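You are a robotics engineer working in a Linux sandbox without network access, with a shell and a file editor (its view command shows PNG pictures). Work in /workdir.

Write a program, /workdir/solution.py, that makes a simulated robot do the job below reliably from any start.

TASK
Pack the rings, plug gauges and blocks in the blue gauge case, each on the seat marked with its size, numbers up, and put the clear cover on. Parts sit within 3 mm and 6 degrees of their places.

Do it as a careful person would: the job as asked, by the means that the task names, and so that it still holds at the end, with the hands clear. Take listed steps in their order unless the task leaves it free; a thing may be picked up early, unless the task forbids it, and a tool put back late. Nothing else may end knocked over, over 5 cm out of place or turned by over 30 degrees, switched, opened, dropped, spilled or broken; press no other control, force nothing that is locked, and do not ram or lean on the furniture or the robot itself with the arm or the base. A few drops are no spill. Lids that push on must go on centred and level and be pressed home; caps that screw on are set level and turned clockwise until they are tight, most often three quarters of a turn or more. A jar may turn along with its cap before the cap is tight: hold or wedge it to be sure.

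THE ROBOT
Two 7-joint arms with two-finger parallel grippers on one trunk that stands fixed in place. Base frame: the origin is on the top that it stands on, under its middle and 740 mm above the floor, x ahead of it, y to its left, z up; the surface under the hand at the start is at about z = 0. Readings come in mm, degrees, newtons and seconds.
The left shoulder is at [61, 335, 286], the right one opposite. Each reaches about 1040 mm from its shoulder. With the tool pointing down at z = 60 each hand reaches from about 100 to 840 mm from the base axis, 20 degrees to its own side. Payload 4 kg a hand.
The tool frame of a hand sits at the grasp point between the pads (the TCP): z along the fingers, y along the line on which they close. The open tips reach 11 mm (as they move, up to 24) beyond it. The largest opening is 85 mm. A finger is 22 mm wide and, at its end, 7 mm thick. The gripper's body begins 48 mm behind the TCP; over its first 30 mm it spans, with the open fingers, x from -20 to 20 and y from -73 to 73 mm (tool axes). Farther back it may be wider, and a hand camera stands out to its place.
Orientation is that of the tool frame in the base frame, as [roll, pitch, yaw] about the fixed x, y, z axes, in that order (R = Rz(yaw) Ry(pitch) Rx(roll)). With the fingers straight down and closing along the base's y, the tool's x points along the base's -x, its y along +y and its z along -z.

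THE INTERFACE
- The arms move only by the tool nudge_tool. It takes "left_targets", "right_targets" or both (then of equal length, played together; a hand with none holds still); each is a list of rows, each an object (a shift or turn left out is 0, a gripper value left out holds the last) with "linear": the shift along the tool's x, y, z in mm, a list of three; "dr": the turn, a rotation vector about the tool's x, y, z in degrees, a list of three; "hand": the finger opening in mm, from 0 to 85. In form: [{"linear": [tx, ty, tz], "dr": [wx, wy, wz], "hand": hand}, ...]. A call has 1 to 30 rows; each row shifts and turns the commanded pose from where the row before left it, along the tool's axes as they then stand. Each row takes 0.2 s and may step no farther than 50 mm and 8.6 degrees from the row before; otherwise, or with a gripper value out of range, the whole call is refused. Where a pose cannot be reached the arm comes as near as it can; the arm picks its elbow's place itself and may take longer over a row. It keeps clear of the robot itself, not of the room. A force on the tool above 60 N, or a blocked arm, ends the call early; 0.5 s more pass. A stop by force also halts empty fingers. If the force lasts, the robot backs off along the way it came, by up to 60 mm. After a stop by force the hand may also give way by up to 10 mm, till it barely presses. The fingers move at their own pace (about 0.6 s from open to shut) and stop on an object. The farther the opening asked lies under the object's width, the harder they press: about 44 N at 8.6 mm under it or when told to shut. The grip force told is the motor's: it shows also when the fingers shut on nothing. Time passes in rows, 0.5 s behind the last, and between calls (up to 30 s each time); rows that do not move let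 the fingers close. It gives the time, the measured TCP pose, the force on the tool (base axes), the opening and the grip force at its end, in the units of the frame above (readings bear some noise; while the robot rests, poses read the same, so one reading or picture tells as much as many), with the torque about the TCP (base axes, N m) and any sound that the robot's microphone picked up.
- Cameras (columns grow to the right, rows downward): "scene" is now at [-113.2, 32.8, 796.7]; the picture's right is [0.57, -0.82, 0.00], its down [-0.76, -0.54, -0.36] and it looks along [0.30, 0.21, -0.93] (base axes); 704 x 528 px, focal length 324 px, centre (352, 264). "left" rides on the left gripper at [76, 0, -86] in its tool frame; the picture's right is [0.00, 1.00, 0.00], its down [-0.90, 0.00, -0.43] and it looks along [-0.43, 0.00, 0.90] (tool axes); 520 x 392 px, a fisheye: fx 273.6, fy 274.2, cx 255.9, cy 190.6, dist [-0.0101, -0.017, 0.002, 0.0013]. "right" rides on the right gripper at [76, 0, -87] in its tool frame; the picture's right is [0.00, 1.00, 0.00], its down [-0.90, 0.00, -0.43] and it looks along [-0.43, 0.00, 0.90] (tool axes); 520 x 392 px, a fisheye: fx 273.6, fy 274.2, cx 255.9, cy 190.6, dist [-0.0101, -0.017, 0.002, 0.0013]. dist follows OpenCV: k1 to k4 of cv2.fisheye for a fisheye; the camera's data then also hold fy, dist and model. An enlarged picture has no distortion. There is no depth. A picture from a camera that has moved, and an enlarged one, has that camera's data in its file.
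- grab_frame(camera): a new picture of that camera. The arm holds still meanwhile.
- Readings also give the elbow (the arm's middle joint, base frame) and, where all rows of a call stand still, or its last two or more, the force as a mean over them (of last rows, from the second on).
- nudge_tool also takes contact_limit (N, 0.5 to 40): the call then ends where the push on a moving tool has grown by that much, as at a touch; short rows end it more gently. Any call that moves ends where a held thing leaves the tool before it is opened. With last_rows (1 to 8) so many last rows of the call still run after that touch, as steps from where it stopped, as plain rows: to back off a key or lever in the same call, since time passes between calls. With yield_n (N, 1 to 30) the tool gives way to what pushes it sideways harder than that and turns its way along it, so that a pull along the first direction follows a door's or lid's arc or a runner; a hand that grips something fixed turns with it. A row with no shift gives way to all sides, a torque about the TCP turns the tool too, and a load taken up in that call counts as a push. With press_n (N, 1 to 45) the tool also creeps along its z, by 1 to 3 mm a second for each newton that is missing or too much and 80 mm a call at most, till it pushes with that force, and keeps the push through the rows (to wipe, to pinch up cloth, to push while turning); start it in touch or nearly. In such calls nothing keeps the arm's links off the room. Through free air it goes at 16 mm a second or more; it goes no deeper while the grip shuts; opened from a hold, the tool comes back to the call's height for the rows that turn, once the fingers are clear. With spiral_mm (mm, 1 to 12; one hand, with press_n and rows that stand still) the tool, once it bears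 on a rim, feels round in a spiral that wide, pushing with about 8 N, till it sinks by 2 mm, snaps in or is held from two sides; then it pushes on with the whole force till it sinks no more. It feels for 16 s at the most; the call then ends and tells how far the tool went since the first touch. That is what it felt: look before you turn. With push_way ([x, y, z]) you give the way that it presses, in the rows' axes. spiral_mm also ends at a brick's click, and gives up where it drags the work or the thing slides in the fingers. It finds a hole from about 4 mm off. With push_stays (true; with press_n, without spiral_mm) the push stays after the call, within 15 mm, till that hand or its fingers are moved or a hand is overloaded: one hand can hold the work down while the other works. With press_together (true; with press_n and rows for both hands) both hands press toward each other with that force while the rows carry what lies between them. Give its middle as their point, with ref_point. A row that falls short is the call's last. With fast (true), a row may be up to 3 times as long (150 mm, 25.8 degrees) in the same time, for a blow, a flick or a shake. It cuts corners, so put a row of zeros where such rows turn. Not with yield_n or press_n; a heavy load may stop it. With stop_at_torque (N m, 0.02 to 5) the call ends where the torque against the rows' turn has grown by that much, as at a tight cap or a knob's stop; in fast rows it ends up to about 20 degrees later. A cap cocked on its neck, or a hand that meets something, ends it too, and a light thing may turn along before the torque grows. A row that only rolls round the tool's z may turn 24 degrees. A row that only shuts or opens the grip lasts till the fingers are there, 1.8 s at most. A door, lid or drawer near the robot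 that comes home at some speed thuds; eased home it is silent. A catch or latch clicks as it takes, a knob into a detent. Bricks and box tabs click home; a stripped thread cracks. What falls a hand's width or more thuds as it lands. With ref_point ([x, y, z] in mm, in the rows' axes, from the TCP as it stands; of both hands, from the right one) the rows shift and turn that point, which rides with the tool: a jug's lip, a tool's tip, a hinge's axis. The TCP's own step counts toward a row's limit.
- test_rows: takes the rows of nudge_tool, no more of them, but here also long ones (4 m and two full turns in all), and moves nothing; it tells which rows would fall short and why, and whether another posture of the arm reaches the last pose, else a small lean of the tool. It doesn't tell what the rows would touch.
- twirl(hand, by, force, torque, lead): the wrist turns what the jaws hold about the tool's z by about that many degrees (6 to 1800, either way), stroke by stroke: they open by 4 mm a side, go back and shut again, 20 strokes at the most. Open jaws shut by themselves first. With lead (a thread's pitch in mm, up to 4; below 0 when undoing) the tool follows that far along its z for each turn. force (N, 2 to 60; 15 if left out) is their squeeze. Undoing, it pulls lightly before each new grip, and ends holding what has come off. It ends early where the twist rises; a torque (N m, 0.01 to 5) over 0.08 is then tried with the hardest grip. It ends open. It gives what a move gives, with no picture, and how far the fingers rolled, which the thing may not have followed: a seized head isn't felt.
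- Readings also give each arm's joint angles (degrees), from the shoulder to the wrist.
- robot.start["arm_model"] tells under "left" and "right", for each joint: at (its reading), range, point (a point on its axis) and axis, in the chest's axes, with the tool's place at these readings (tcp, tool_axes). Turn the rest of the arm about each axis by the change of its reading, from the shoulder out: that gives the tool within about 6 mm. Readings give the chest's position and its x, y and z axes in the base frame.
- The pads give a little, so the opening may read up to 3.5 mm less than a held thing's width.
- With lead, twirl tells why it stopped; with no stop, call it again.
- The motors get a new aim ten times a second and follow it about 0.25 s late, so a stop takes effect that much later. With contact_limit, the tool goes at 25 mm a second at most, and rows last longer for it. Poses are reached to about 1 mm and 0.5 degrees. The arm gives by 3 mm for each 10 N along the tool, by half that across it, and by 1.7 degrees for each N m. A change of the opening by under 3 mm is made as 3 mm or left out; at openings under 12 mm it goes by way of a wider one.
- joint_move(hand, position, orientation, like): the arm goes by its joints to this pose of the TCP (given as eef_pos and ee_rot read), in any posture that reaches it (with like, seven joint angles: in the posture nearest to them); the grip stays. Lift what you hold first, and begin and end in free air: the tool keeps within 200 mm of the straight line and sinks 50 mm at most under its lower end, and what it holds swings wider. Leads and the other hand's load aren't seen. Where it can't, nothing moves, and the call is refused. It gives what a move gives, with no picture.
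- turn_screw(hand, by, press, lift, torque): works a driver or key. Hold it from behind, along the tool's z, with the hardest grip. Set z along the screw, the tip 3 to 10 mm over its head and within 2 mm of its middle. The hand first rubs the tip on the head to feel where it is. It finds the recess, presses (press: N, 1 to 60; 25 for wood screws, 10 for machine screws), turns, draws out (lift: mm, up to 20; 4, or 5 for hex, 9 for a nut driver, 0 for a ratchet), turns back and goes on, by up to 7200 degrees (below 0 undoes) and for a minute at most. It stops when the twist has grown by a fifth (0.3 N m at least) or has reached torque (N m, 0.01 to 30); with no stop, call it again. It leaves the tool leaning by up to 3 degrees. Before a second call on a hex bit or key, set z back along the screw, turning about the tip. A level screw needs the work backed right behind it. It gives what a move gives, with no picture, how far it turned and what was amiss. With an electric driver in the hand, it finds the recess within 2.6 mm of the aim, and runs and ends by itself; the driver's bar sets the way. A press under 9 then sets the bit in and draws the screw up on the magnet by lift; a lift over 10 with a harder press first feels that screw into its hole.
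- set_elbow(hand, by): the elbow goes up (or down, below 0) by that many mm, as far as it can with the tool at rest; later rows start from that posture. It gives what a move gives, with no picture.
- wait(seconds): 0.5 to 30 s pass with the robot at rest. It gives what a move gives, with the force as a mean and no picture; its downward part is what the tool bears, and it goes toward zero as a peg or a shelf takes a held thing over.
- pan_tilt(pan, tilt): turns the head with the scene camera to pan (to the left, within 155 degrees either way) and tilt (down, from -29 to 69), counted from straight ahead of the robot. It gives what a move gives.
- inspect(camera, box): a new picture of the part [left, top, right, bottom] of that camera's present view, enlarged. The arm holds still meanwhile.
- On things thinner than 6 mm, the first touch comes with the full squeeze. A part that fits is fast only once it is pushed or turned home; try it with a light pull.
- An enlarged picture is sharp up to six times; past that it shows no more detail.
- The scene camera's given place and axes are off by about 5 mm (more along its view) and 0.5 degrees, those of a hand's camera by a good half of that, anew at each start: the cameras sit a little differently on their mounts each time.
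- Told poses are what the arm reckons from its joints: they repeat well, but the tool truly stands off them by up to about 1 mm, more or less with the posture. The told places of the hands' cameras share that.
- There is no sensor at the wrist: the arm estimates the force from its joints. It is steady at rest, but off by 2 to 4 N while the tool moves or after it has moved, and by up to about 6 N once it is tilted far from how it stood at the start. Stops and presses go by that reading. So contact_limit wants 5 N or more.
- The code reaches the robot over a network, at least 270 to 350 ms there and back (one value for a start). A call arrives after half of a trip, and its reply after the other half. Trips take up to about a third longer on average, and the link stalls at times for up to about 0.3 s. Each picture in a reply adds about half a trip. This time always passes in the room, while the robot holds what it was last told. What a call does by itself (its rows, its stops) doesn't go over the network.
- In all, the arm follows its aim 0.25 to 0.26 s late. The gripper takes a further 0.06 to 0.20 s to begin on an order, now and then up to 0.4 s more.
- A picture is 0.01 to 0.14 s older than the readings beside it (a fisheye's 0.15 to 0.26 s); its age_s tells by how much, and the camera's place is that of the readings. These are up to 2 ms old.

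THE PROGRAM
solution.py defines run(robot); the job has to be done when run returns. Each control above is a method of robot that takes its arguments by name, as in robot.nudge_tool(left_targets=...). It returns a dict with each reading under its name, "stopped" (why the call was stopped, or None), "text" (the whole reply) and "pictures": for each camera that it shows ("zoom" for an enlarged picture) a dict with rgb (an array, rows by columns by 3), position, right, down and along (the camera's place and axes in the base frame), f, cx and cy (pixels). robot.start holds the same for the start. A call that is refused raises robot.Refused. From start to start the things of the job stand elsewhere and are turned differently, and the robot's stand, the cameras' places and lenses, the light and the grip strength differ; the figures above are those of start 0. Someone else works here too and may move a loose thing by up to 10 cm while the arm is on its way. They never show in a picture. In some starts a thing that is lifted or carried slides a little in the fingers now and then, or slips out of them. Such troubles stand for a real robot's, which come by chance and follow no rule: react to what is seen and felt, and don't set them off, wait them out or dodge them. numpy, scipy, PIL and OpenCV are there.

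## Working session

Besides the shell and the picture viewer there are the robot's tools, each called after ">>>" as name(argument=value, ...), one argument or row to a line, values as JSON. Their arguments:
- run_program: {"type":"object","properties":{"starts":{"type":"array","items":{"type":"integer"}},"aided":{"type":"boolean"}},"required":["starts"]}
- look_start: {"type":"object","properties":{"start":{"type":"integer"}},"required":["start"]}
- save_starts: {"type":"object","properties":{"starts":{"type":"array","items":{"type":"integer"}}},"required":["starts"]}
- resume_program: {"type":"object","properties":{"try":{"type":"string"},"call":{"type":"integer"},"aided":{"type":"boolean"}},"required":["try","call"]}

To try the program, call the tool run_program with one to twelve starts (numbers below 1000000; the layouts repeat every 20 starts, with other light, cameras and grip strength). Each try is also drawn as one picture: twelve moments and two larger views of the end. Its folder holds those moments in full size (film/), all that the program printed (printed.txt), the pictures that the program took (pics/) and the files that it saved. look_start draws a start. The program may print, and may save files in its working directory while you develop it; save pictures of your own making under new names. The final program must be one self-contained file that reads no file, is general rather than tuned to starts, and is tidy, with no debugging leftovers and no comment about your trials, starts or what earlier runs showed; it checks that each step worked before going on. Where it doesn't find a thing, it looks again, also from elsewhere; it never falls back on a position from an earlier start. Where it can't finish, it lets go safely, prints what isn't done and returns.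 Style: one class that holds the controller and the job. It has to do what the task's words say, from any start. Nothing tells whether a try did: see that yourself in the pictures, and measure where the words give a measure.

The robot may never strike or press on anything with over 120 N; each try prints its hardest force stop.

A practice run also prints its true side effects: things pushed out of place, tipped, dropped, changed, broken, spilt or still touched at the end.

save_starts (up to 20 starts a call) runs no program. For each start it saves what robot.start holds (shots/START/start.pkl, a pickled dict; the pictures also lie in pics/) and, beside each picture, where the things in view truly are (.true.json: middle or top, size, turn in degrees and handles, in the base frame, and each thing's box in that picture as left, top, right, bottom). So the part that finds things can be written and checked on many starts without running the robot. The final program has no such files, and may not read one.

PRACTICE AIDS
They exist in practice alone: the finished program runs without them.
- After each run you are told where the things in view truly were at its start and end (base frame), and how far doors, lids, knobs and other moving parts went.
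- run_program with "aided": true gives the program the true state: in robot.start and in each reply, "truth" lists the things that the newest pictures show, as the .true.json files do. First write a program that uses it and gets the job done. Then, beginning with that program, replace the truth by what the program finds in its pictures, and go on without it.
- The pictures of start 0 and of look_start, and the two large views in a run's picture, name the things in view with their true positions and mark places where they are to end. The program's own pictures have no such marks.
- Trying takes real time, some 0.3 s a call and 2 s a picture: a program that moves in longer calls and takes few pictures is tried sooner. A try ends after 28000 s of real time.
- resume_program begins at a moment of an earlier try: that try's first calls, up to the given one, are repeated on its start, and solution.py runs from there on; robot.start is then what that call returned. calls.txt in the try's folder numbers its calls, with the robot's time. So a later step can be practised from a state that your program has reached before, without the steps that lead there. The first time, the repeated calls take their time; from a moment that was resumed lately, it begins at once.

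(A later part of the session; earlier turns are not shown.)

```bash
cd /workdir && cat src/p3_find.py src/p4_plan.py
```

```text
# ---------------------------------------------------------------- finding things in a picture

def filled(view, pixels):
    """A mask of the convex hull of the pixels."""
    mask = np.zeros(view.rgb.shape[:2], np.uint8)
    return cv2.fillConvexPoly(mask, cv2.convexHull(np.int32(np.clip(pixels, -3000, 3000).round())), 1) > 0


def patches(mask, least):
    """The pixels of each connected patch of the mask that has more than so many."""
    mask = cv2.morphologyEx(np.uint8(mask), cv2.MORPH_OPEN, np.ones((2, 2)))
    _, labels, stats, _ = cv2.connectedComponentsWithStats(mask)
    return [np.argwhere(labels == k)[:, ::-1] for k in np.flatnonzero(stats[:, cv2.CC_STAT_AREA] > least) if k]


def backdrop(view):
    return colour_mask(view, "table") | colour_mask(view, "case")


def open_ground(view):
    """A mask of the pixels that show the green table, or things on it, with no part of the robot in the way."""
    rows, columns = view.rgb.shape[:2]
    pixels = np.stack(np.meshgrid(np.arange(1.5, columns, 4), np.arange(1.5, rows, 4)), -1)
    points = on_level(view, pixels.reshape(-1, 2), 30)
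    free = in_work_area(points) & in_frame(view, pixels.reshape(-1, 2), 0)
    free[free] = ~hidden(view.pose[:3, 3], points[free], placed(np.eye(4), view.fingers, 2) + view.screens)
    free = cv2.resize(np.uint8(free.reshape(pixels.shape[:2])), (columns, rows), interpolation=cv2.INTER_NEAREST) > 0
    table = patches(backdrop(view) & free, 0.01 * free.size)
    return free & filled(view, np.vstack(table)) if table else free & False


def silhouette(view, thing):
    return project(view, apply(thing.pose, outline_of(thing)))


def guesses(view, kind, pixels):
    """Things that, standing on the table, might show as this patch."""
    rise = {"plug": 44, "ring": 10, "block": 19, "stand": 21, "cover": 92, "case": 34}[kind]
    points = on_level(view, pixels[::1 + len(pixels) // 1500], rise)[:, :2]
    middle, (length, width), angle = cv2.minAreaRect(np.float32(points))
    if width > length:
        length, width, angle = width, length, angle + 90
    pose = shift(*middle) @ turn(z=angle)
    if kind == "plug":
        tops = on_level(view, pixels, HEIGHT["plug"])[:, :2]
        outward = unit(tops.mean(0) - view.pose[:2, 3])
        brim = tops.mean(0) + outward * ((tops - tops.mean(0)) @ outward).max()
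        found = [(size, shift(*brim - outward * grip_width(kind, size) / 2)) for size in (None, 20)]
    elif kind == "ring":
        found = [(size, shift(*middle)) for size, outside in RING_OUTSIDE.items() if outside > width - 12]
    elif kind == "block":
        found = [(size, pose) for size in (40, 55)]
    elif kind == "case":
        found = [(None, pose @ turn(z=quarter)) for quarter in (0, 90)]
    else:
        spare = {"stand": 210, "cover": 70}[kind] - length
        found = [(None, pose @ shift(x=x)) for x in ((-spare / 2, spare / 2) if spare > 12 else (0,))]
    return [new_thing(kind, size, pose) for size, pose in found]


def settle(view, thing, reach):
    """The thing slid and turned on what it rests on, till it matches the view."""
    spins = thing.kind not in ("plug", "ring") or lean(thing.pose) > 45
    depth = LOCKED if thing.kind in PARTS else view.accuracy * norm(view.pose[:3, 3] - thing.pose[:3, 3])
    seen = fit([view], thing, [reach, reach, depth, LOCKED, LOCKED, 8 if spins else LOCKED], reach)
    seen.pose[2, 3] = thing.pose[2, 3]
    return seen


def has_area_of(kind, view, pixels):
    least, most = PATCH_AREA[kind]
    return least < len(pixels) * pixel_size(view, on_level(view, pixels.mean(0), 30)[0]) ** 2 < most


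def explain(view, ground, kinds, pixels, platforms):
    """The thing of one of these kinds, standing clear of the platforms, that best accounts for the patch, or None."""
    shape, best, best_merit = filled(view, pixels) & ground, None, 0.35
    for kind in kinds:
        for guess in guesses(view, kind, pixels) if has_area_of(kind, view, pixels) else []:
            thing = settle(view, guess, 9 if kind in PARTS else 16)
            drawn = filled(view, silhouette(view, thing)) & ground
            merit = thing.score * min(1, (drawn & shape).sum() / (drawn | shape).sum() + 0.25)
            if merit > best_merit and (kind not in PARTS or clearance(point_of(thing.pose, z=8)[None], platforms + TRUNK)[0] > 0):
                best, best_merit = thing, merit
    return best if best and best.score > LEAST_SCORE[best.kind] and best.seen >= LEAST_MARKS[best.kind] else None


def without(mask, view, things):
    """The mask less what these things cover: of the case only its posts, and of the cover its handle."""
    for thing in things:
        solids = solids_of(thing.kind, thing.size)
        pieces = {"case": [[post] for post in solids[2:]], "cover": [solids[1:]]}.get(thing.kind, [solids])
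        for pixels in (project(view, apply(thing.pose, surface(piece))) for piece in pieces):
            if in_frame(view, pixels, -5).any():
                mask = mask & (cv2.dilate(np.uint8(filled(view, pixels)), np.ones((7, 7))) == 0)
    return mask


def sightings(view, families, platforms, known):
    """The things that the view shows standing on the table, but for the known ones."""
    ground, found = open_ground(view), []
    for kinds in families:
        mask = without(colour_mask(view, kinds[0]) & ground, view, [t for t in known if t.kind in kinds])
        for pixels in sorted(patches(mask, 12), key=len, reverse=True):
            thing = mask[pixels[:, 1], pixels[:, 0]].mean() > 0.5 and explain(view, ground, kinds, pixels, platforms)
            if thing:
                found.append(thing)
                mask = without(mask, view, [thing]) & (thing.kind != "case")
    return found


def glimpses(view, kind, things):
    """The patches that may be a thing of that kind, and that none of the things accounts for."""
    lookalikes = {"plug": ("plug",), "block": (*PARTS, "stand", "case")}.get(kind, ("ring", "cover"))
    mask = without(colour_mask(view, kind) & open_ground(view), view, [t for t in things if t.kind in lookalikes])
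    return [pixels for pixels in patches(mask, 12) if has_area_of(kind, view, pixels)]


def stands_out(view, pixels):
    """Whether the patch is as stout as a part, and mostly has the table or the case round it."""
    size = pixel_size(view, on_level(view, pixels.mean(0), 30)[0])
    width, length = np.sort(cv2.minAreaRect(np.float32(pixels))[1]) + 1
    reach = cv2.distanceTransform(np.uint8(~filled(view, pixels)), cv2.DIST_L2, 3)
    border = (reach > 3) & (reach < 7)
    stout = width * size > 10 and length * size < 105 and len(pixels) > 0.42 * width * length
    return size < 2 and stout and backdrop(view)[border].mean() > 0.45


def off_ray(view, pixel):
    """The matrix that gives, from a point's place relative to the eye, its offset from the ray through that pixel."""
    ray = unit(on_level(view, pixel, 0)[0] - view.pose[:3, 3])
    return np.eye(3) - np.outer(ray, ray)


def triangulate(views, kind, things, near):
    """The point near this one at which the views glimpse a thing of that kind."""
    def offset(view, across, point):
        return norm(across @ (point - view.pose[:3, 3]))

    rays = [[off_ray(view, pixels.mean(0)) for pixels in glimpses(view, kind, things)] for view in views]
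    best, least = near, np.inf
    for first, across in [(view, across) for view, some in zip(views, rays) for across in some]:
        for z in range(8, 150, 8):
            point = near - across @ (near - first.pose[:3, 3])
            point = first.pose[:3, 3] + (point - first.pose[:3, 3]) * (z - first.pose[2, 3]) / (point[2] - first.pose[2, 3])
            gaps = [min([offset(view, other, point) for other in some] + [14]) for view, some in zip(views, rays)]
            cost = sum(gaps) + 0.15 * norm(point[:2] - near[:2]) + 0.02 * abs(z - near[2])
            if cost < least and norm(point[:2] - near[:2]) < 60:
                best, least = point, cost
    return best


def unlikeliness(thing, supports):
    """A cost for a pose in which the thing would float, or sink into what it rests on."""
    return 0.015 * np.clip(abs(clearance(apply(thing.pose, skin_of(thing)), supports).min()) - 2.5, 0, 10)


def however_it_lies(views, kind, sizes, middles, supports):
    """The thing of that kind, about one of these middles, that best matches the views; None if they show none."""
    pitches = {"plug": (0, 45, 90), "ring": (0, 25, 55, 85), "block": (0, 90), "cover": (0,)}[kind]
    free, fits = [6, 6, 6, 15, 15, 15], []
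    for middle, size, pitch in product(middles, sizes, pitches if len(middles) == 1 else [0]):
        for yaw in range(0, 180, 30) if kind in ("block", "cover") else range(0, 360 if pitch else 1, 45):
            guess = new_thing(kind, size, turn(z=yaw) @ turn(y=pitch), "measured")
            guess.pose[:3, 3] = middle - middle_of(guess)
            fits.append(fit(views, guess, free, 11))
    fits = [fit(views, thing, free, 4) for thing in sorted(fits, key=lambda t: -t.score * (t.seen >= 90))[:8]]
    if kind == "plug":
        fits = [changed(thing, pose=pose) for thing in fits for pose in turnovers(thing) if lean(pose) < 115]
    best = max(fits, key=lambda t: t.score - unlikeliness(t, supports) + 0.2 * steeliness(views, t))
    return squared_up(views, best) if best.seen >= 90 else None


def steeliness(views, thing):
    """How much steel the views show where a toppled plug has its pin, less how much they show beyond its head."""
    if thing.kind != "plug" or lean(thing.pose) < 60:
        return 0.0
    shares = []
    for heights in (np.arange(5, 20), np.arange(70, 85)):
        points = apply(thing.pose, np.outer(heights, [0, 0, 1]))
        shares.append(np.mean([sample(np.float32(colour_mask(view, "block")), project(view, points)) * in_sight(view, points)
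                               for view in views]))
    return shares[0] - shares[1]


def squared_up(views, thing):
    """The thing with one of its axes plumb if it matches about as well so, and if it is round, with its y level."""
    def turned_to(rotation):
        pose = np.eye(4)
        pose[:3, :3] = rotation
        pose[:3, 3] = middle_of(thing) - middle_of(changed(thing, pose=pose))
        return fit(views, changed(thing, pose=pose), [2, 2, 2, LOCKED, LOCKED, 2], 3)

    axes = thing.pose[:3, :3]
    if thing.kind in ("plug", "ring"):
        axes = (turn(z=np.degrees(np.arctan2(axes[1, 2], axes[0, 2]))) @ turn(y=lean(thing.pose)))[:3, :3]
    up = max([*axes.T, *-axes.T], key=lambda axis: axis[2])
    slant = np.degrees(np.arccos(min(up[2], 1)))
    free, plumb = turned_to(axes), turned_to(Rotation.align_vectors([[0, 0, 1]], [up])[0].as_matrix() @ axes)
    bonus = 0.12 if slant < 4 or (thing.kind == "plug" and lean(thing.pose) > 45) else 0.03
    return plumb if slant < 14 and plumb.score + bonus > free.score else free


def is_gone(view, thing, others):
    """Whether the view shows the thing's place, and nothing of its colour there but the others."""
    corners = apply(thing.pose, outline_of(thing))
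    size = pixel_size(view, corners.mean(0))
    if size > 2 or in_sight(view, corners, grow=3).mean() < 0.9:
        return False
    shape = filled(view, project(view, corners))
    around = cv2.distanceTransform(np.uint8(~shape), cv2.DIST_L2, 3) <= thing.doubt / size
    return without(colour_mask(view, thing.kind) & around, view, others).sum() < 0.15 * shape.sum()


def right_way_round(view, case):
    """The case, or the case turned by half a turn: whichever has bright posts where its posts belong."""
    posts = [(x, y, POST_TOP) for (kind, _), (x, y, _) in SEATS.items() if kind == "ring"]
    poses = [case.pose, case.pose @ turn(z=180)]
    return changed(case, pose=max(poses, key=lambda p: sample(tone(view, "print"), project(view, apply(p, posts))).sum()))


def camera_mount(views, cases):
    """How a hand's camera truly sits, and the case's pose, from the case as fitted to several views."""
    start = shift(*np.mean([case.pose[:2, 3] for case in cases], 0)) @ turn(z=heading(cases[0].pose))
    marks = [case.marks[0][case.marks[0][:, 6] > 1] for case in cases]
    spread = np.r_[5, 5, 8, 0.5, 0.5, 0.5, 20, 20, 5, np.full(3 * len(views), 0.35)]

    def solution(values):
        return screw(values[:6]), shift(*values[6:8]) @ start @ turn(z=values[8])

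    def errors(values):
        mount, pose = solution(values)
        offsets = values[9:].reshape(-1, 3)
        return np.concatenate([misses(changed(view, pose=shift(*offset) @ view.told @ mount), m, pose) / 0.25
                               for view, offset, m in zip(views, offsets, marks)] + [values / spread])

    return solution(least_squares(errors, np.zeros(len(spread)), loss="soft_l1", f_scale=2).x)


# ---------------------------------------------------------------- grips and what they cost

def shapes(things, margin=1.0):
    """The solids of the things, widened by that share of the doubt about their places."""
    widening = margin * np.array([1, 1, 0])
    return [s for t in things for s in placed(t.pose, solids_of(t.kind, t.size), t.doubt * widening)]


def likenesses(kind, pose):
    """The poses in which a thing of that kind is the same as in this one, and has its y as level."""
    spins = kind in ("plug", "ring") and abs(pose[2, 2]) > 0.999
    return np.array([pose @ turn(z=angle) for angle in range(0, 360, 15 if spins else 180)])


def attitudes(thing):
    """The poses in which the thing can rest on the table: upright, on its side and upside down."""
    rolls = {"cover": [turn()], "plug": [turn(), turn(y=90)], "ring": [turn(), turn(y=90), turn(y=180)],
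             "block": [turn(), turn(x=90), turn(x=180)]}[thing.kind]
    return [shift(z=-bottom_of(changed(thing, pose=pose))) @ pose for pose in rolls]


def lift_of(thing):
    """How far the thing has to rise straight up before it is free of what it rests on."""
    return 10 if stands_on_table(thing) else 75 if thing.kind == "cover" else 25


def steepness(angle):
    return (angle / 32) ** 2 + abs(angle) / 50


def seating_grips(thing):
    """Ways to hold an upright thing that leave the fingers clear of its seat, the plainest first.

    A grip has the tool's pose in the thing's frame, and the thing's poses that it goes with."""
    line, floor = GRIP_LINE[thing.kind]
    found = []
    for tilt, yaw in product((0, 15, -15, 30, -30, 45, -45, 60, -60), (0, 90) if thing.kind == "block" else (0,)):
        width = thing.size if yaw else grip_width(thing.kind, thing.size)
        sine, cosine = abs(np.sin(np.radians(tilt))), np.cos(np.radians(tilt))
        depth = min(23, (line - floor - 11 * sine) / cosine)
        found.append(Record(pose=shift(z=line) @ pointing_down(yaw, tilt) @ shift(z=depth - fingertip(width)),
                            width=width, poses=likenesses(thing.kind, thing.pose), cost=steepness(tilt) + yaw / 225))
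    return sorted(found, key=lambda grip: grip.cost)


def pinches(thing):
    """Where the pads can close on a part: a frame whose y runs from pad to pad, the width and the points of contact."""
    if thing.kind == "plug":
        found = [(shift(z=41), grip_width("plug", thing.size), 0, 11), (shift(z=31) @ turn(x=90), 62, 4, 4)]
    elif thing.kind == "ring":
        found = [(shift(z=8), RING_OUTSIDE[thing.size], 0, 7)]
    else:
        found = [(shift(z=10) @ way, width, 9, 9) for way, width in ((turn(), 20), (turn(x=90), 20), (turn(z=90), thing.size))]
    grid = np.array(list(product(np.linspace(-1, 1, 9), [0], np.linspace(-1, 1, 9))))
    return [(frame, width, apply(frame, grid * [x, 0, z])) for frame, width, x, z in found]


def turning_grips(thing, attitude):
    """Ways to hold a part, however it lies, that also let it be set on the table in that attitude."""
    found, alike, floor = [], likenesses(thing.kind, thing.pose), bottom_of(thing)
    for (frame, width, contact), tilt, roll in product(pinches(thing), range(0, 360, 15), (0, 180)):
        aim = frame @ turn(y=tilt) @ turn(z=roll)
        poses = alike[lean(alike @ aim) > 117]
        if not len(poses) or lean(attitude @ aim) < 117:
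            continue
        tools = np.array([*shift(z=-floor) @ poses, attitude]) @ aim
        x, _, z = apply(inv(aim), contact).T
        for side in (0, 5, -5, 10, -10):
            heights = apply(tools, rectangle(11, width / 2 + 7, 0) + [side, 0, 0])[..., 2].min(1)
            deepest = min(12, ((heights - 1.5) / -tools[:, 2, 2]).min())
            for depth in (deepest, deepest - 4):
                share = np.mean((abs(x - side) < 11) & (z < depth - 1))
                if share > 0.25:
                    cost = steepness(180 - lean(tools).min()) + 3 * (1 - share) + abs(side) / 30
                    found.append(Record(pose=aim @ shift(side, 0, depth - fingertip(width)), width=width, poses=poses, cost=cost))
    return sorted(found, key=lambda grip: grip.cost)


def crowding(gaps, least, ample):
    """A cost that grows as the gaps shrink from ample to least, and is infinite below that."""
    return np.where(gaps < least, np.inf, 3 * np.clip((ample - gaps) / (ample - least), 0, 1) ** 2)


def hand_cost(tools, opening, obstacles, ground):
    """For each way (a row of tool poses), how close the hand comes to things; its tips may skim the ground."""
    fingers = apply(tools, finger_points(round(opening)))
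    gaps = np.minimum(clearance(fingers, obstacles, 15).min((1, 2)),
                      clearance(apply(tools, WRIST_POINTS), obstacles + ground, 21).min((1, 2)) - 6)
    return np.where(clearance(fingers, ground, 5).min((1, 2)) > 0.5, crowding(gaps, 2.5, 14), np.inf)


def arm_cost(arm, tools, obstacles):
    """For each way, the cost of the arm's best posture from its first pose to its last, and the last joint angles."""
    swivels = (0, 50, -50)
    first, reached = (np.concatenate(parts) for parts in zip(*(posture(arm, tools[:, 0], s) for s in swivels)))
    last, reached_last = inverse(arm, np.tile(tools[:, -1], (len(swivels), 1, 1)), first, 5)
    cost = np.where(reached & reached_last, np.maximum(strain(arm, first), strain(arm, last)), np.inf)
    for joints in (first, last):
        _, points, _ = forward(arm, joints)
        shares = np.linspace(0, 1, 7)[:, None]
        bones = np.concatenate([points[:, a, None] + shares * (points[:, b] - points[:, a])[:, None]
                                for a, b in ((2, 3), (3, 5), (5, 6))], 1)
        cost = cost + 0.5 * crowding(clearance(bones, obstacles, 90).min(1) - 46, 6, 40)
    cost = (cost + abs(first[:, 2]) / 60).reshape(len(swivels), -1)
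    best = cost.argmin(0), np.arange(len(tools))
    return cost[best], last.reshape(len(swivels), -1, 7)[best]
```

```bash
cd /workdir && sed -n 1,460p src/p5_job.py
```

```text
class GaugePacker:
    """Moves the arms, keeps track of the things on the table and does the job.

    A step that does not work out raises RuntimeError; the job then takes stock and tries again."""

    def __init__(self, robot):
        self.robot, self.readings = robot, robot.start
        self.arms = {hand: arm_of(robot.start, hand) for hand in HANDS}
        self.aims = {hand: self.tool(hand) for hand in HANDS}
        self.gains = dict.fromkeys(HANDS + ("scene",), np.ones(3, np.float32))
        self.lenses = {hand: view_of(robot.start["pictures"][hand], np.eye(4), 1) for hand in HANDS}
        for hand, lens in self.lenses.items():
            lens.pose = inv(self.tool(hand)) @ lens.told
        self.mounts = {}  # for each calibrated camera, how it sits off its told pose
        self.numbers = {}  # for each plug size, its marking on the case
        self.hand = None  # the hand at work, while the other is parked
        self.things, self.current, self.load = [], None, None
        self.barred = []  # the tool poses that a hand failed to get to
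        self.dismissed = []  # the supposed things that turned out not to be there
        self.mishap = np.array([350.0, 0.0])  # where something last went wrong
        self.unseen = np.zeros((0, 3))  # the places on the table that no picture has shown
        self.not_found = set()  # the kinds that were short after the last search

    # ------------------------------------------------------------ readings and plain moves

    def call(self, name, **arguments):
        reply = getattr(self.robot, name)(**arguments)
        if "left_eef_pos" in reply:
            self.readings = reply
        return reply

    def tool(self, hand=None):
        hand = hand or self.hand
        pose = shift(*self.readings[hand + "_eef_pos"])
        pose[:3, :3] = Rotation.from_euler("xyz", self.readings[hand + "_ee_rot"], degrees=True).as_matrix()
        return pose

    def joints(self, hand=None):
        return np.array(self.readings[(hand or self.hand) + "_joint angles"], float)

    def opening(self):
        return self.readings[self.hand + "_grip_width"]

    def is_near(self, hand, pose):
        distance, angle = apart(self.aims[hand], pose)
        return distance < 30 and angle < 10

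    def has_slipped(self):
        return self.load and self.readings[self.load.hand + "_grip_width"] < self.load.width - 5

    def check_grip(self):
        if self.has_slipped():
            raise RuntimeError(f"the {self.load.thing.kind} slipped out of the fingers")

    def play(self, poses, opening=None, **options):
        """Steps the working hand through the poses, and tells whether it got to the last."""
        rows = rows_of(self.aims[self.hand], poses, opening)
        for first in range(0, len(rows), 30):
            reply = self.call("nudge_tool", **{self.hand + "_targets": rows[first:first + 30]}, **options)
            if reply["stopped"]:
                break
        distance, angle = apart(self.tool(), poses[-1])
        on_aim = distance < 2 and angle < 1.2 and not reply["stopped"]
        self.aims[self.hand] = poses[-1] if on_aim else self.tool()
        self.check_grip()
        return distance < 6 and angle < 3 and not reply["stopped"]

    def glide(self, poses, opening=None, step=45):
        """Goes through free air in straight lines, pausing at sharp corners and at the end."""
        corners = [self.aims[self.hand]] + list(poses)
        steps = []
        for before, corner, after in zip(corners, corners[1:], corners[2:] + [None]):
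            steps += steps_along(before, [corner], step, 8.3)
            if after is None or unit((corner - before)[:3, 3]) @ unit((after - corner)[:3, 3]) < 0.6:
                steps.append(corner)
        if self.play(steps, opening):
            return
        if self.readings["stopped"] or apart(self.tool(), poses[-1])[0] > 15 or not self.play([poses[-1]] * 2):
            raise RuntimeError(f"the {self.hand} hand did not get there ({self.readings['stopped'] or 'out of reach'})")

    def feel(self, pose, limit, step=5):
        """Goes slowly to the pose, or till the hand meets something; tells whether it got there."""
        return self.play(steps_along(self.aims[self.hand], [pose], step, 1), contact_limit=limit)

    def set_fingers(self, opening):
        self.play([self.aims[self.hand]], opening)

    def verdict(self, hand, poses, opening):
        rows = rows_of(self.aims[hand], list(poses), opening)
        try:
            return self.call("test_rows", **{hand + "_targets": rows})["text"]
        except self.robot.Refused as refusal:
            return str(refusal)

    def can_follow(self, poses, opening):
        return "every row is in reach" in self.verdict(self.hand, poses, opening)

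    def can_reach(self, hand, pose, opening):
        """Asks the robot whether some posture reaches the pose, and remembers it if none does."""
        verdict = self.verdict(hand, [pose], opening)
        if "every row is in reach" in verdict or "another posture of the arm reaches" in verdict:
            return True
        self.barred.append((hand, pose))
        return False

    # ------------------------------------------------------------ travel

    def obstacles(self, *leave_out):
        return TRUNK + shapes(t for t in self.things if not among(t, leave_out))

    def cargo(self, opening):
        """Points on the hand and on what it holds, in the tool's frame."""
        points = [finger_points(round(opening)), WRIST_POINTS]
        if self.load:
            points.append(apply(self.load.pose, skin_of(self.load.thing)))
        return np.vstack(points)

    def routes(self, goal, joints, opening, raised):
        """Ways to the goal that clear everything, the lowest first.

        They swing the way the joints would, with the shoulder raised by that angle on the way."""
        start, now, cargo = self.aims[self.hand], self.joints(), self.cargo(opening)
        obstacles = self.obstacles() + [TABLE]

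        def bottom(pose):
            return apply(pose, cargo)[:, 2].min()

        def gap(poses):
            return clearance(apply(np.array(poses), cargo), obstacles, 20).min()

        shares = np.linspace(0, 1, int(abs(joints - now).max() / 24) + 2)
        shares = np.r_[0, shares, 1] if raised else shares
        postures = now + shares[:, None] * (joints - now) - [0, raised, 0, 0, 0, 0, 0]
        swing = [start, *forward(self.arms[self.hand], postures)[0][1:-1], goal]
        bottoms = np.array([bottom(pose) for pose in swing])
        needed = min(13, 0.85 * gap([start, goal]))
        distance, angle = apart(start, goal)
        if not raised and distance < 70 and angle < 20 and gap(steps_along(start, [goal], 15, 5)) > needed:
            yield [goal]
        if lean(np.array(swing)).min() < 110:
            return
        for floor, bulge in product((76, 97, 120, 170, 250), (0, 130)):
            heights = np.maximum(floor, bottoms if raised else bottoms[0] + shares * (bottoms[-1] - bottoms[0]))
            route = [shift(bulge * np.sin(np.pi * share), 0, rise) @ pose
                     for pose, share, rise in zip(swing, shares, heights - bottoms)]
            route = route[int(heights[0] < bottoms[0] + 0.01):] + [goal] * int(heights[-1] > bottoms[-1] + 0.01)
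            if gap(steps_along(start, route, 25, 12)) > needed:
                yield route

    def travel(self, goal, joints, opening=None, onward=()):
        """Brings the hand to the goal, in a posture from which it can go on through the onward poses."""
        widest = max(opening or 0, self.opening())
        for raised in (0, 18, 32):
            for route in islice(self.routes(goal, joints, widest, raised), 2):
                if self.can_follow(route + list(onward), opening):
                    self.glide(route, opening, 30 if self.load else 45)
                    return True
        return self.swing_over(goal, joints, opening, onward)

    def swing_over(self, goal, joints, opening, onward):
        """Travels by the joints, well above everything."""
        cargo = self.cargo(max(opening or 0, self.opening()))
        rise, high = (shift(z=max(0, 175 - apply(pose, cargo)[:, 2].min())) @ pose for pose in (self.aims[self.hand], goal))
        ways = steps_along(self.aims[self.hand], [rise], 20, 9) + steps_along(goal, [high], 20, 9)
        if clearance(apply(np.array(ways), cargo), self.obstacles(), 20).min() < 2 or not self.can_follow([rise], None):
            return False
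        self.glide([rise])
        try:
            self.call("joint_move", hand=self.hand, position=high[:3, 3].tolist(), like=joints.tolist(),
                      orientation=Rotation.from_matrix(high[:3, :3]).as_euler("xyz", degrees=True).tolist())
        except self.robot.Refused:
            return False
        self.aims[self.hand] = self.tool()
        self.check_grip()
        if not self.can_follow([goal, *onward], opening):
            return False
        self.glide([goal], opening)
        return True

    def park(self):
        """Takes the working hand out to its own side, where it looks down at that end of the table."""
        side = SIDE[self.hand]
        for x, y, z in ((400, 580, 320), (330, 620, 380)):
            goal = shift(x, side * y, z) @ pointing_down(side * 140, 0)
            if self.travel(goal, posture(self.arms[self.hand], goal[None], 0)[0][0], None if self.load else 85):
                self.hand = None
                return
        raise RuntimeError(f"the {self.hand} arm found no way aside")

    def use(self, hand):
        if self.hand not in (None, hand):
            self.park()
        self.hand = hand

    # ------------------------------------------------------------ looking

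    def look(self, camera=None, window=None):
        """A view of that camera or of the working hand's, enlarged if a window is given."""
        camera = camera or self.hand
        if window is None:
            picture = self.call("grab_frame", camera=camera)["pictures"][camera]
        else:
            picture = self.call("inspect", camera=camera, box=[int(edge) for edge in window])["pictures"]["zoom"]
        view = view_of(picture, self.mounts.get(camera, np.eye(4)), self.gains[camera])
        self.gains[camera] = view.gain
        view.accuracy = 0.016 if camera == "scene" else 0.006 if camera in self.mounts else 0.035
        view.screens = placed(np.eye(4), TRUNK, 4)
        for hand in HANDS:
            if hand == camera:
                view.fingers = placed(self.tool(hand), finger_solids(self.readings[hand + "_grip_width"]))
                view.screens += links(self.arms[hand], self.joints(hand))[:1]
            else:
                view.screens += links(self.arms[hand], self.joints(hand))
        return view

    def close_up(self, points):
        """An enlarged view of these points by the working hand's camera."""
        lens = self.lenses[self.hand]
        pixels = project(changed(lens, pose=self.tool() @ lens.pose @ self.mounts.get(self.hand, np.eye(4))), points)
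        limits = np.array(lens.rgb.shape[1::-1])
        half = np.clip(np.ptp(pixels, axis=0).max() / 2 + 12, 42, limits.min() / 2 - 1)
        middle = np.clip((pixels.min(0) + pixels.max(0)) / 2, half, limits - half)
        return self.look(window=np.r_[middle - half, middle + half])

    # ------------------------------------------------------------ keeping track of the things

    def all_of(self, kind, *states):
        return [t for t in self.things if t.kind == kind and (t.state in states or not states)]

    def in_state(self, *states):
        return [t for t in self.things if t.state in states]

    def certain(self):
        return self.in_state("loose", "measured", "packed")

    def missing(self):
        kinds = [t.kind for t in self.certain()] + ([self.load.thing.kind] if self.load else [])
        return {kind for kind, count in COUNT.items() if kinds.count(kind) < count}

    def free_sizes(self, kind):
        return [size for part, size in SEATS if part == kind and all(t.size != size for t in self.all_of(kind, "packed"))]

    def case(self):
        return self.all_of("case")[0]

    def move_case(self, pose, doubt):
        """Notes where the case stands, and with it the parts in it."""
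        case, pose = self.case(), shift(*pose[:2, 3]) @ turn(z=heading(pose))
        for thing in self.in_state("packed"):
            thing.pose = pose @ inv(case.pose) @ thing.pose
        case.pose, case.doubt = pose, doubt

    def platforms(self):
        return [s for s in shapes(self.all_of("case") + self.all_of("stand"), 0) if not s.round]

    def forget(self, thing):
        self.things = [t for t in self.things if t is not thing]

    def take_stock(self, view):
        """Brings the list of things up to date with what the view shows."""
        known, others, shown = self.in_state("measured", "packed"), self.in_state("loose", *UNSURE), []
        case_is_located = any(case.doubt < 2 for case in self.all_of("case"))
        for new in sightings(view, FAMILIES[case_is_located:], self.platforms(), known):
            new.doubt = min(20, view.accuracy * norm(new.pose[:3, 3] - view.pose[:3, 3]) * max(1, 64 / new.seen) ** 2)
            new = right_way_round(view, new) if new.kind == "case" else new
            is_known = any(t.kind == new.kind and norm(middle_of(t) - middle_of(new)) < new.doubt + 10 for t in known)
            if not is_known and (new.kind not in PARTS or self.free_sizes(new.kind)):
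                shown.append(self.merge(new, [t for t in others if t.kind == new.kind and not among(t, shown)]))
        blinds = self.platforms() + shapes([t for t in known if t.kind in PARTS], 0)
        for thing in others:
            if thing.state == "loose" and thing.kind not in ("case", "stand") and not among(thing, shown):
                if is_gone(changed(view, screens=view.screens + blinds), thing, shown):
                    self.forget(thing)
        if self.mounts:
            self.note_glimpses(view)
        wary = changed(view, screens=placed(np.eye(4), view.screens, 22))
        sharp = norm(self.unseen - view.pose[:3, 3], axis=1) / view.focal[0] < 2.2
        self.unseen = self.unseen[~(sharp & in_sight(wary, self.unseen, grow=8, margin=25))]

    def note_glimpses(self, view):
        """Enters the patches that may be a missing thing, unless they have twice been found to be none."""
        for kind in sorted(self.missing() - {"case", "stand"}):
            glaring = placed(np.eye(4), TRUNK + shapes(self.all_of("cover") if kind == "block" else [], 0), 10)
            for pixels in glimpses(view, kind, self.certain()):
                lead = new_thing(kind, min(self.free_sizes(kind), default=None), np.eye(4), "glimpsed")
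                lead.pose[:2, 3] = on_level(view, pixels.mean(0), middle_of(lead)[2])[0, :2]
                is_new = all(distance_across(t, lead) > 45 for t in self.all_of(kind, *UNSURE))
                failures = sum(t.kind == kind and distance_across(t, lead) < 35 for t in self.dismissed)
                if is_new and failures < 2 and (kind == "plug" or stands_out(view, pixels)):
                    if not hidden(view.pose[:3, 3], on_level(view, pixels.mean(0), 0), glaring)[0]:
                        self.things.append(lead)

    def merge(self, new, twins):
        """Enters a sighting, as one of the twins if it is near enough; gives the entry."""
        old = min(twins, key=lambda t: norm(middle_of(t) - middle_of(new)), default=None)
        moved = old is None or norm(middle_of(old) - middle_of(new)) > old.doubt + new.doubt + 10
        if old is None or (moved and new.kind in PARTS):
            self.things.append(new)
            return new
        if new.kind == "case" and new.doubt < old.doubt:
            self.move_case(new.pose, new.doubt)
        elif new.kind != "case" and (new.doubt < 1.5 * old.doubt or (moved and new.kind == "cover")):
            if new.kind != "plug" or grip_width("plug", old.size) != grip_width("plug", new.size):
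                old.size = new.size
            old.pose, old.doubt = new.pose, new.doubt
        return old

    # ------------------------------------------------------------ finding and measuring

    def survey(self):
        """Looks over the whole table with the head camera, with both arms out of the way."""
        for hand in HANDS if not self.things else filter(None, [self.hand]):
            self.hand = hand
            self.park()
        x, y = np.meshgrid(np.arange(WORK_AREA[0] + 40, WORK_AREA[1], 40), np.arange(40 - WORK_AREA[2], WORK_AREA[2], 40))
        cells = np.c_[x.ravel(), y.ravel(), np.full(x.size, 15.0)]
        room = np.minimum(clearance(cells, TRUNK, 100), cells[:, 0] - WORK_AREA[0])
        self.unseen = np.vstack([cells[room > 10], cells[room > 95] + [0, 0, 80]])  # the high ones for the cover's handle
        self.call("pan_tilt", pan=0, tilt=69)
        whole = self.look("scene")
        for y in (0, 330, -330):
            corners = project(whole, rectangle(400, 330, 0) + [270, y, 0])
            limits = whole.rgb.shape[1::-1]
            self.take_stock(self.look("scene", np.r_[corners.min(0).clip(0, limits), corners.max(0).clip(0, limits)]))
        for hand in HANDS:
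            if not self.all_of("cover"):
                self.take_stock(self.look(hand))

    def vantage(self, point, distance, hands=HANDS, shun=(), facing=None):
        """Brings a hand's camera to look at the point, and tells whether it did.

        The hand is not turned like the shunned poses, and sees a face that has the given normal."""
        tools = np.array([shift(*point) @ pointing_down(yaw, tilt) @ shift(z=-distance)
                          for tilt in (0, 20, -20, 40, -40, 55) for yaw in range(0, 360, 20)])
        base = ((180 - lean(tools)) / 30) ** 2 + hand_cost(tools[:, None], 85, self.obstacles(), [TABLE])
        for pose in shun:
            base += 8 * np.exp(-(norm(rotation_vector(inv(pose) @ tools), axis=1) / 55) ** 2)
        eyes = apply(tools, [self.lenses[HANDS[0]].pose[:3, 3]])[:, 0]
        base[hidden(point, eyes, placed(np.eye(4), TRUNK, 10))] = np.inf
        if facing is not None:
            base[unit(eyes - point) @ facing < 0.55] = np.inf
        options = []
        for hand in hands:
            costs, joints = self.reach_cost(hand, tools[:, None], self.obstacles())
            options += zip(base + costs + self.effort(hand, joints), [hand] * len(tools), tools, joints)
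        for cost, hand, tool, joints in sorted(options, key=lambda option: option[0])[:5]:
            if np.isfinite(cost):
                self.use(hand)
                if self.travel(tool, joints, 85):
                    return True
                self.barred.append((hand, tool))
        return False

    def good_look(self, point, distance, shun=(), facing=None):
        """A view of the point by a calibrated camera, or None if no hand gets there."""
        while self.vantage(point, distance, HANDS, shun, facing):
            if self.hand in self.mounts:
                return self.look()
            self.calibrate()
        return None

    def search(self):
        """Looks at the places that no picture has shown yet, till nothing is missing or there is a lead."""
        for _ in range(14):
            missing, high = self.missing(), self.unseen[:, 2] > 50
            spots = self.unseen[high if "cover" in missing and high.any() else ~high & bool(missing - {"cover"})]
            if self.in_state(*UNSURE) or not len(spots):
                break
            spot = spots[norm(spots[:, :2] - (300, 0), axis=1).argmin()]
            self.unseen = self.unseen[norm(self.unseen - spot, axis=1) > 45]
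            if self.vantage(spot, 230):
                self.take_stock(self.look())
        if self.hand and self.tool()[0, 3] < 100:  # from beside the trunk few ways lead on
            self.park()

    def calibrate(self):
        """Finds how the working hand's camera sits, from three views of the case."""
        views, cases, tools = [], [], []
        while len(views) < 3:
            if len(tools) > 5 or not self.vantage(point_of(self.case().pose, z=INSERT_TOP), 190, [self.hand], tools):
                raise RuntimeError(f"the {self.hand} camera got no good views of the case")
            tools.append(self.tool())
            view = self.look()
            case = fit([self.view_for(self.case(), view)], self.case(), [20, 20, 8, 1, 1, 4], 25)
            if (case.marks[0][:, 6] > 1).sum() >= 8:
                views.append(view)
                cases.append(case)
                self.learn_numbers(case.pose)
        self.mounts[self.hand], pose = camera_mount(views, cases)
        self.move_case(pose, 0.5)
        for view in views:
            self.take_stock(changed(view, pose=view.told @ self.mounts[self.hand], accuracy=0.006))

    def view_for(self, thing, view):
        """The view, knowing what hides this thing or blends with it."""
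        others = [t for t in self.certain() if t.kind in PARTS and t is not thing]
        if self.load and self.load.thing.kind in PARTS and self.load.thing is not thing:
            others.append(changed(self.load.thing, pose=self.tool() @ self.load.pose, doubt=2))
        screens = shapes([thing], 0)[2:] if thing.kind == "case" else placed(np.eye(4), self.platforms(), -1.5)
        return changed(view, screens=view.screens + screens + shapes(others, 0.5),
                       lookalikes=shapes([t for t in others if t.kind == thing.kind], 0.5))

    def learn_numbers(self, case_pose):
        """Keeps the markings of the plugs' seats, to compare the plugs' own numbers with."""
        labels = {size: case_pose @ shift(x, y, LABEL_TOP) for (kind, size), (x, y, _) in LABELS.items()
                  if kind == "plug" and size not in self.numbers}
        if labels:
            borders = {size: apply(pose, rectangle(15, 7.5, 0)) for size, pose in labels.items()}
            view = self.view_for(self.case(), self.close_up(np.vstack(list(borders.values()))))
            for size, pose in labels.items():
                text = glyphs(view, pose, 15, 7.5) if in_sight(view, borders[size], grow=2).all() else None
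                if text is not None:
                    self.numbers[size] = text

    def read_number(self, plug):
        """The size that is printed on the plug, or None if it cannot be told."""
        view = self.close_up(apply(plug.pose, outline_of(plug)))
        sharp = max((settle(view, changed(plug, size=size), 4) for size in (None, 20)), key=lambda t: t.score)
        radius = grip_width("plug", sharp.size) / 2 - 0.8
        text = glyphs(view, sharp.pose @ shift(z=HEIGHT["plug"]), radius, radius, radius)
        if text is None or len(self.numbers) < 4:
            return None
        likeness = {size: max((text * model).sum(), (text[::-1, ::-1] * model).sum()) for size, model in self.numbers.items()}
        second, best = sorted(likeness, key=likeness.get)[-2:]
        return best if likeness[best] > 0.7 and likeness[best] - likeness[second] > 0.03 else None

    def shows_number(self, thing):
        """Whether the working hand's camera sees print on the ring or block where its number belongs."""
        view = self.close_up(apply(thing.pose, corners_of(thing.kind, thing.size)))
        return inkiness(self.view_for(thing, view), thing) > 0.2

    def find_number(self, thing):
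        """Turns the entry of a ring or block so that its z is toward its number: beneath it, if none is to be seen."""
        for pose in turnovers(thing):
            thing.pose, face = pose, point_of(pose, z=HEIGHT[thing.kind])
            if lean(pose) < 125 and self.vantage(face, 130, self.mounts, facing=pose[:3, 2]) and self.shows_number(thing):
                return

    def hiding_places(self, thing):
        """Where near the thing's entry a block might lie on the stand, which is as grey as it is."""
        grid = list(product(range(-98, 99, 14), (-14, 0, 14), [HEIGHT["stand"] + HEIGHT["block"]]))
        places = [place for stand in self.all_of("stand") for place in apply(stand.pose, grid)]
        return [place for place in places if thing.kind == "block" and norm((place - middle_of(thing))[:2]) < 100]

    def pin_down(self, thing):
        """Measures from three sides how a thing lies that may have fallen, or finds that it is not there."""
        views, viewpoints, point = [], [], middle_of(thing)
        for distance in (170, 130, 130):
            view = self.good_look(point, distance, viewpoints)
            if view:
                self.take_stock(view)
                views.append(view)
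                viewpoints.append(self.tool())
                point = triangulate(views, thing.kind, self.certain(), point)
        self.forget(thing)
        sizes = {"plug": (None, 20), "cover": (None,)}.get(thing.kind) or self.free_sizes(thing.kind)
        views, supports = [self.view_for(thing, view) for view in views], [TABLE] + shapes(self.certain(), 0)
        fits = (however_it_lies(views, thing.kind, sizes, middles, supports)
```

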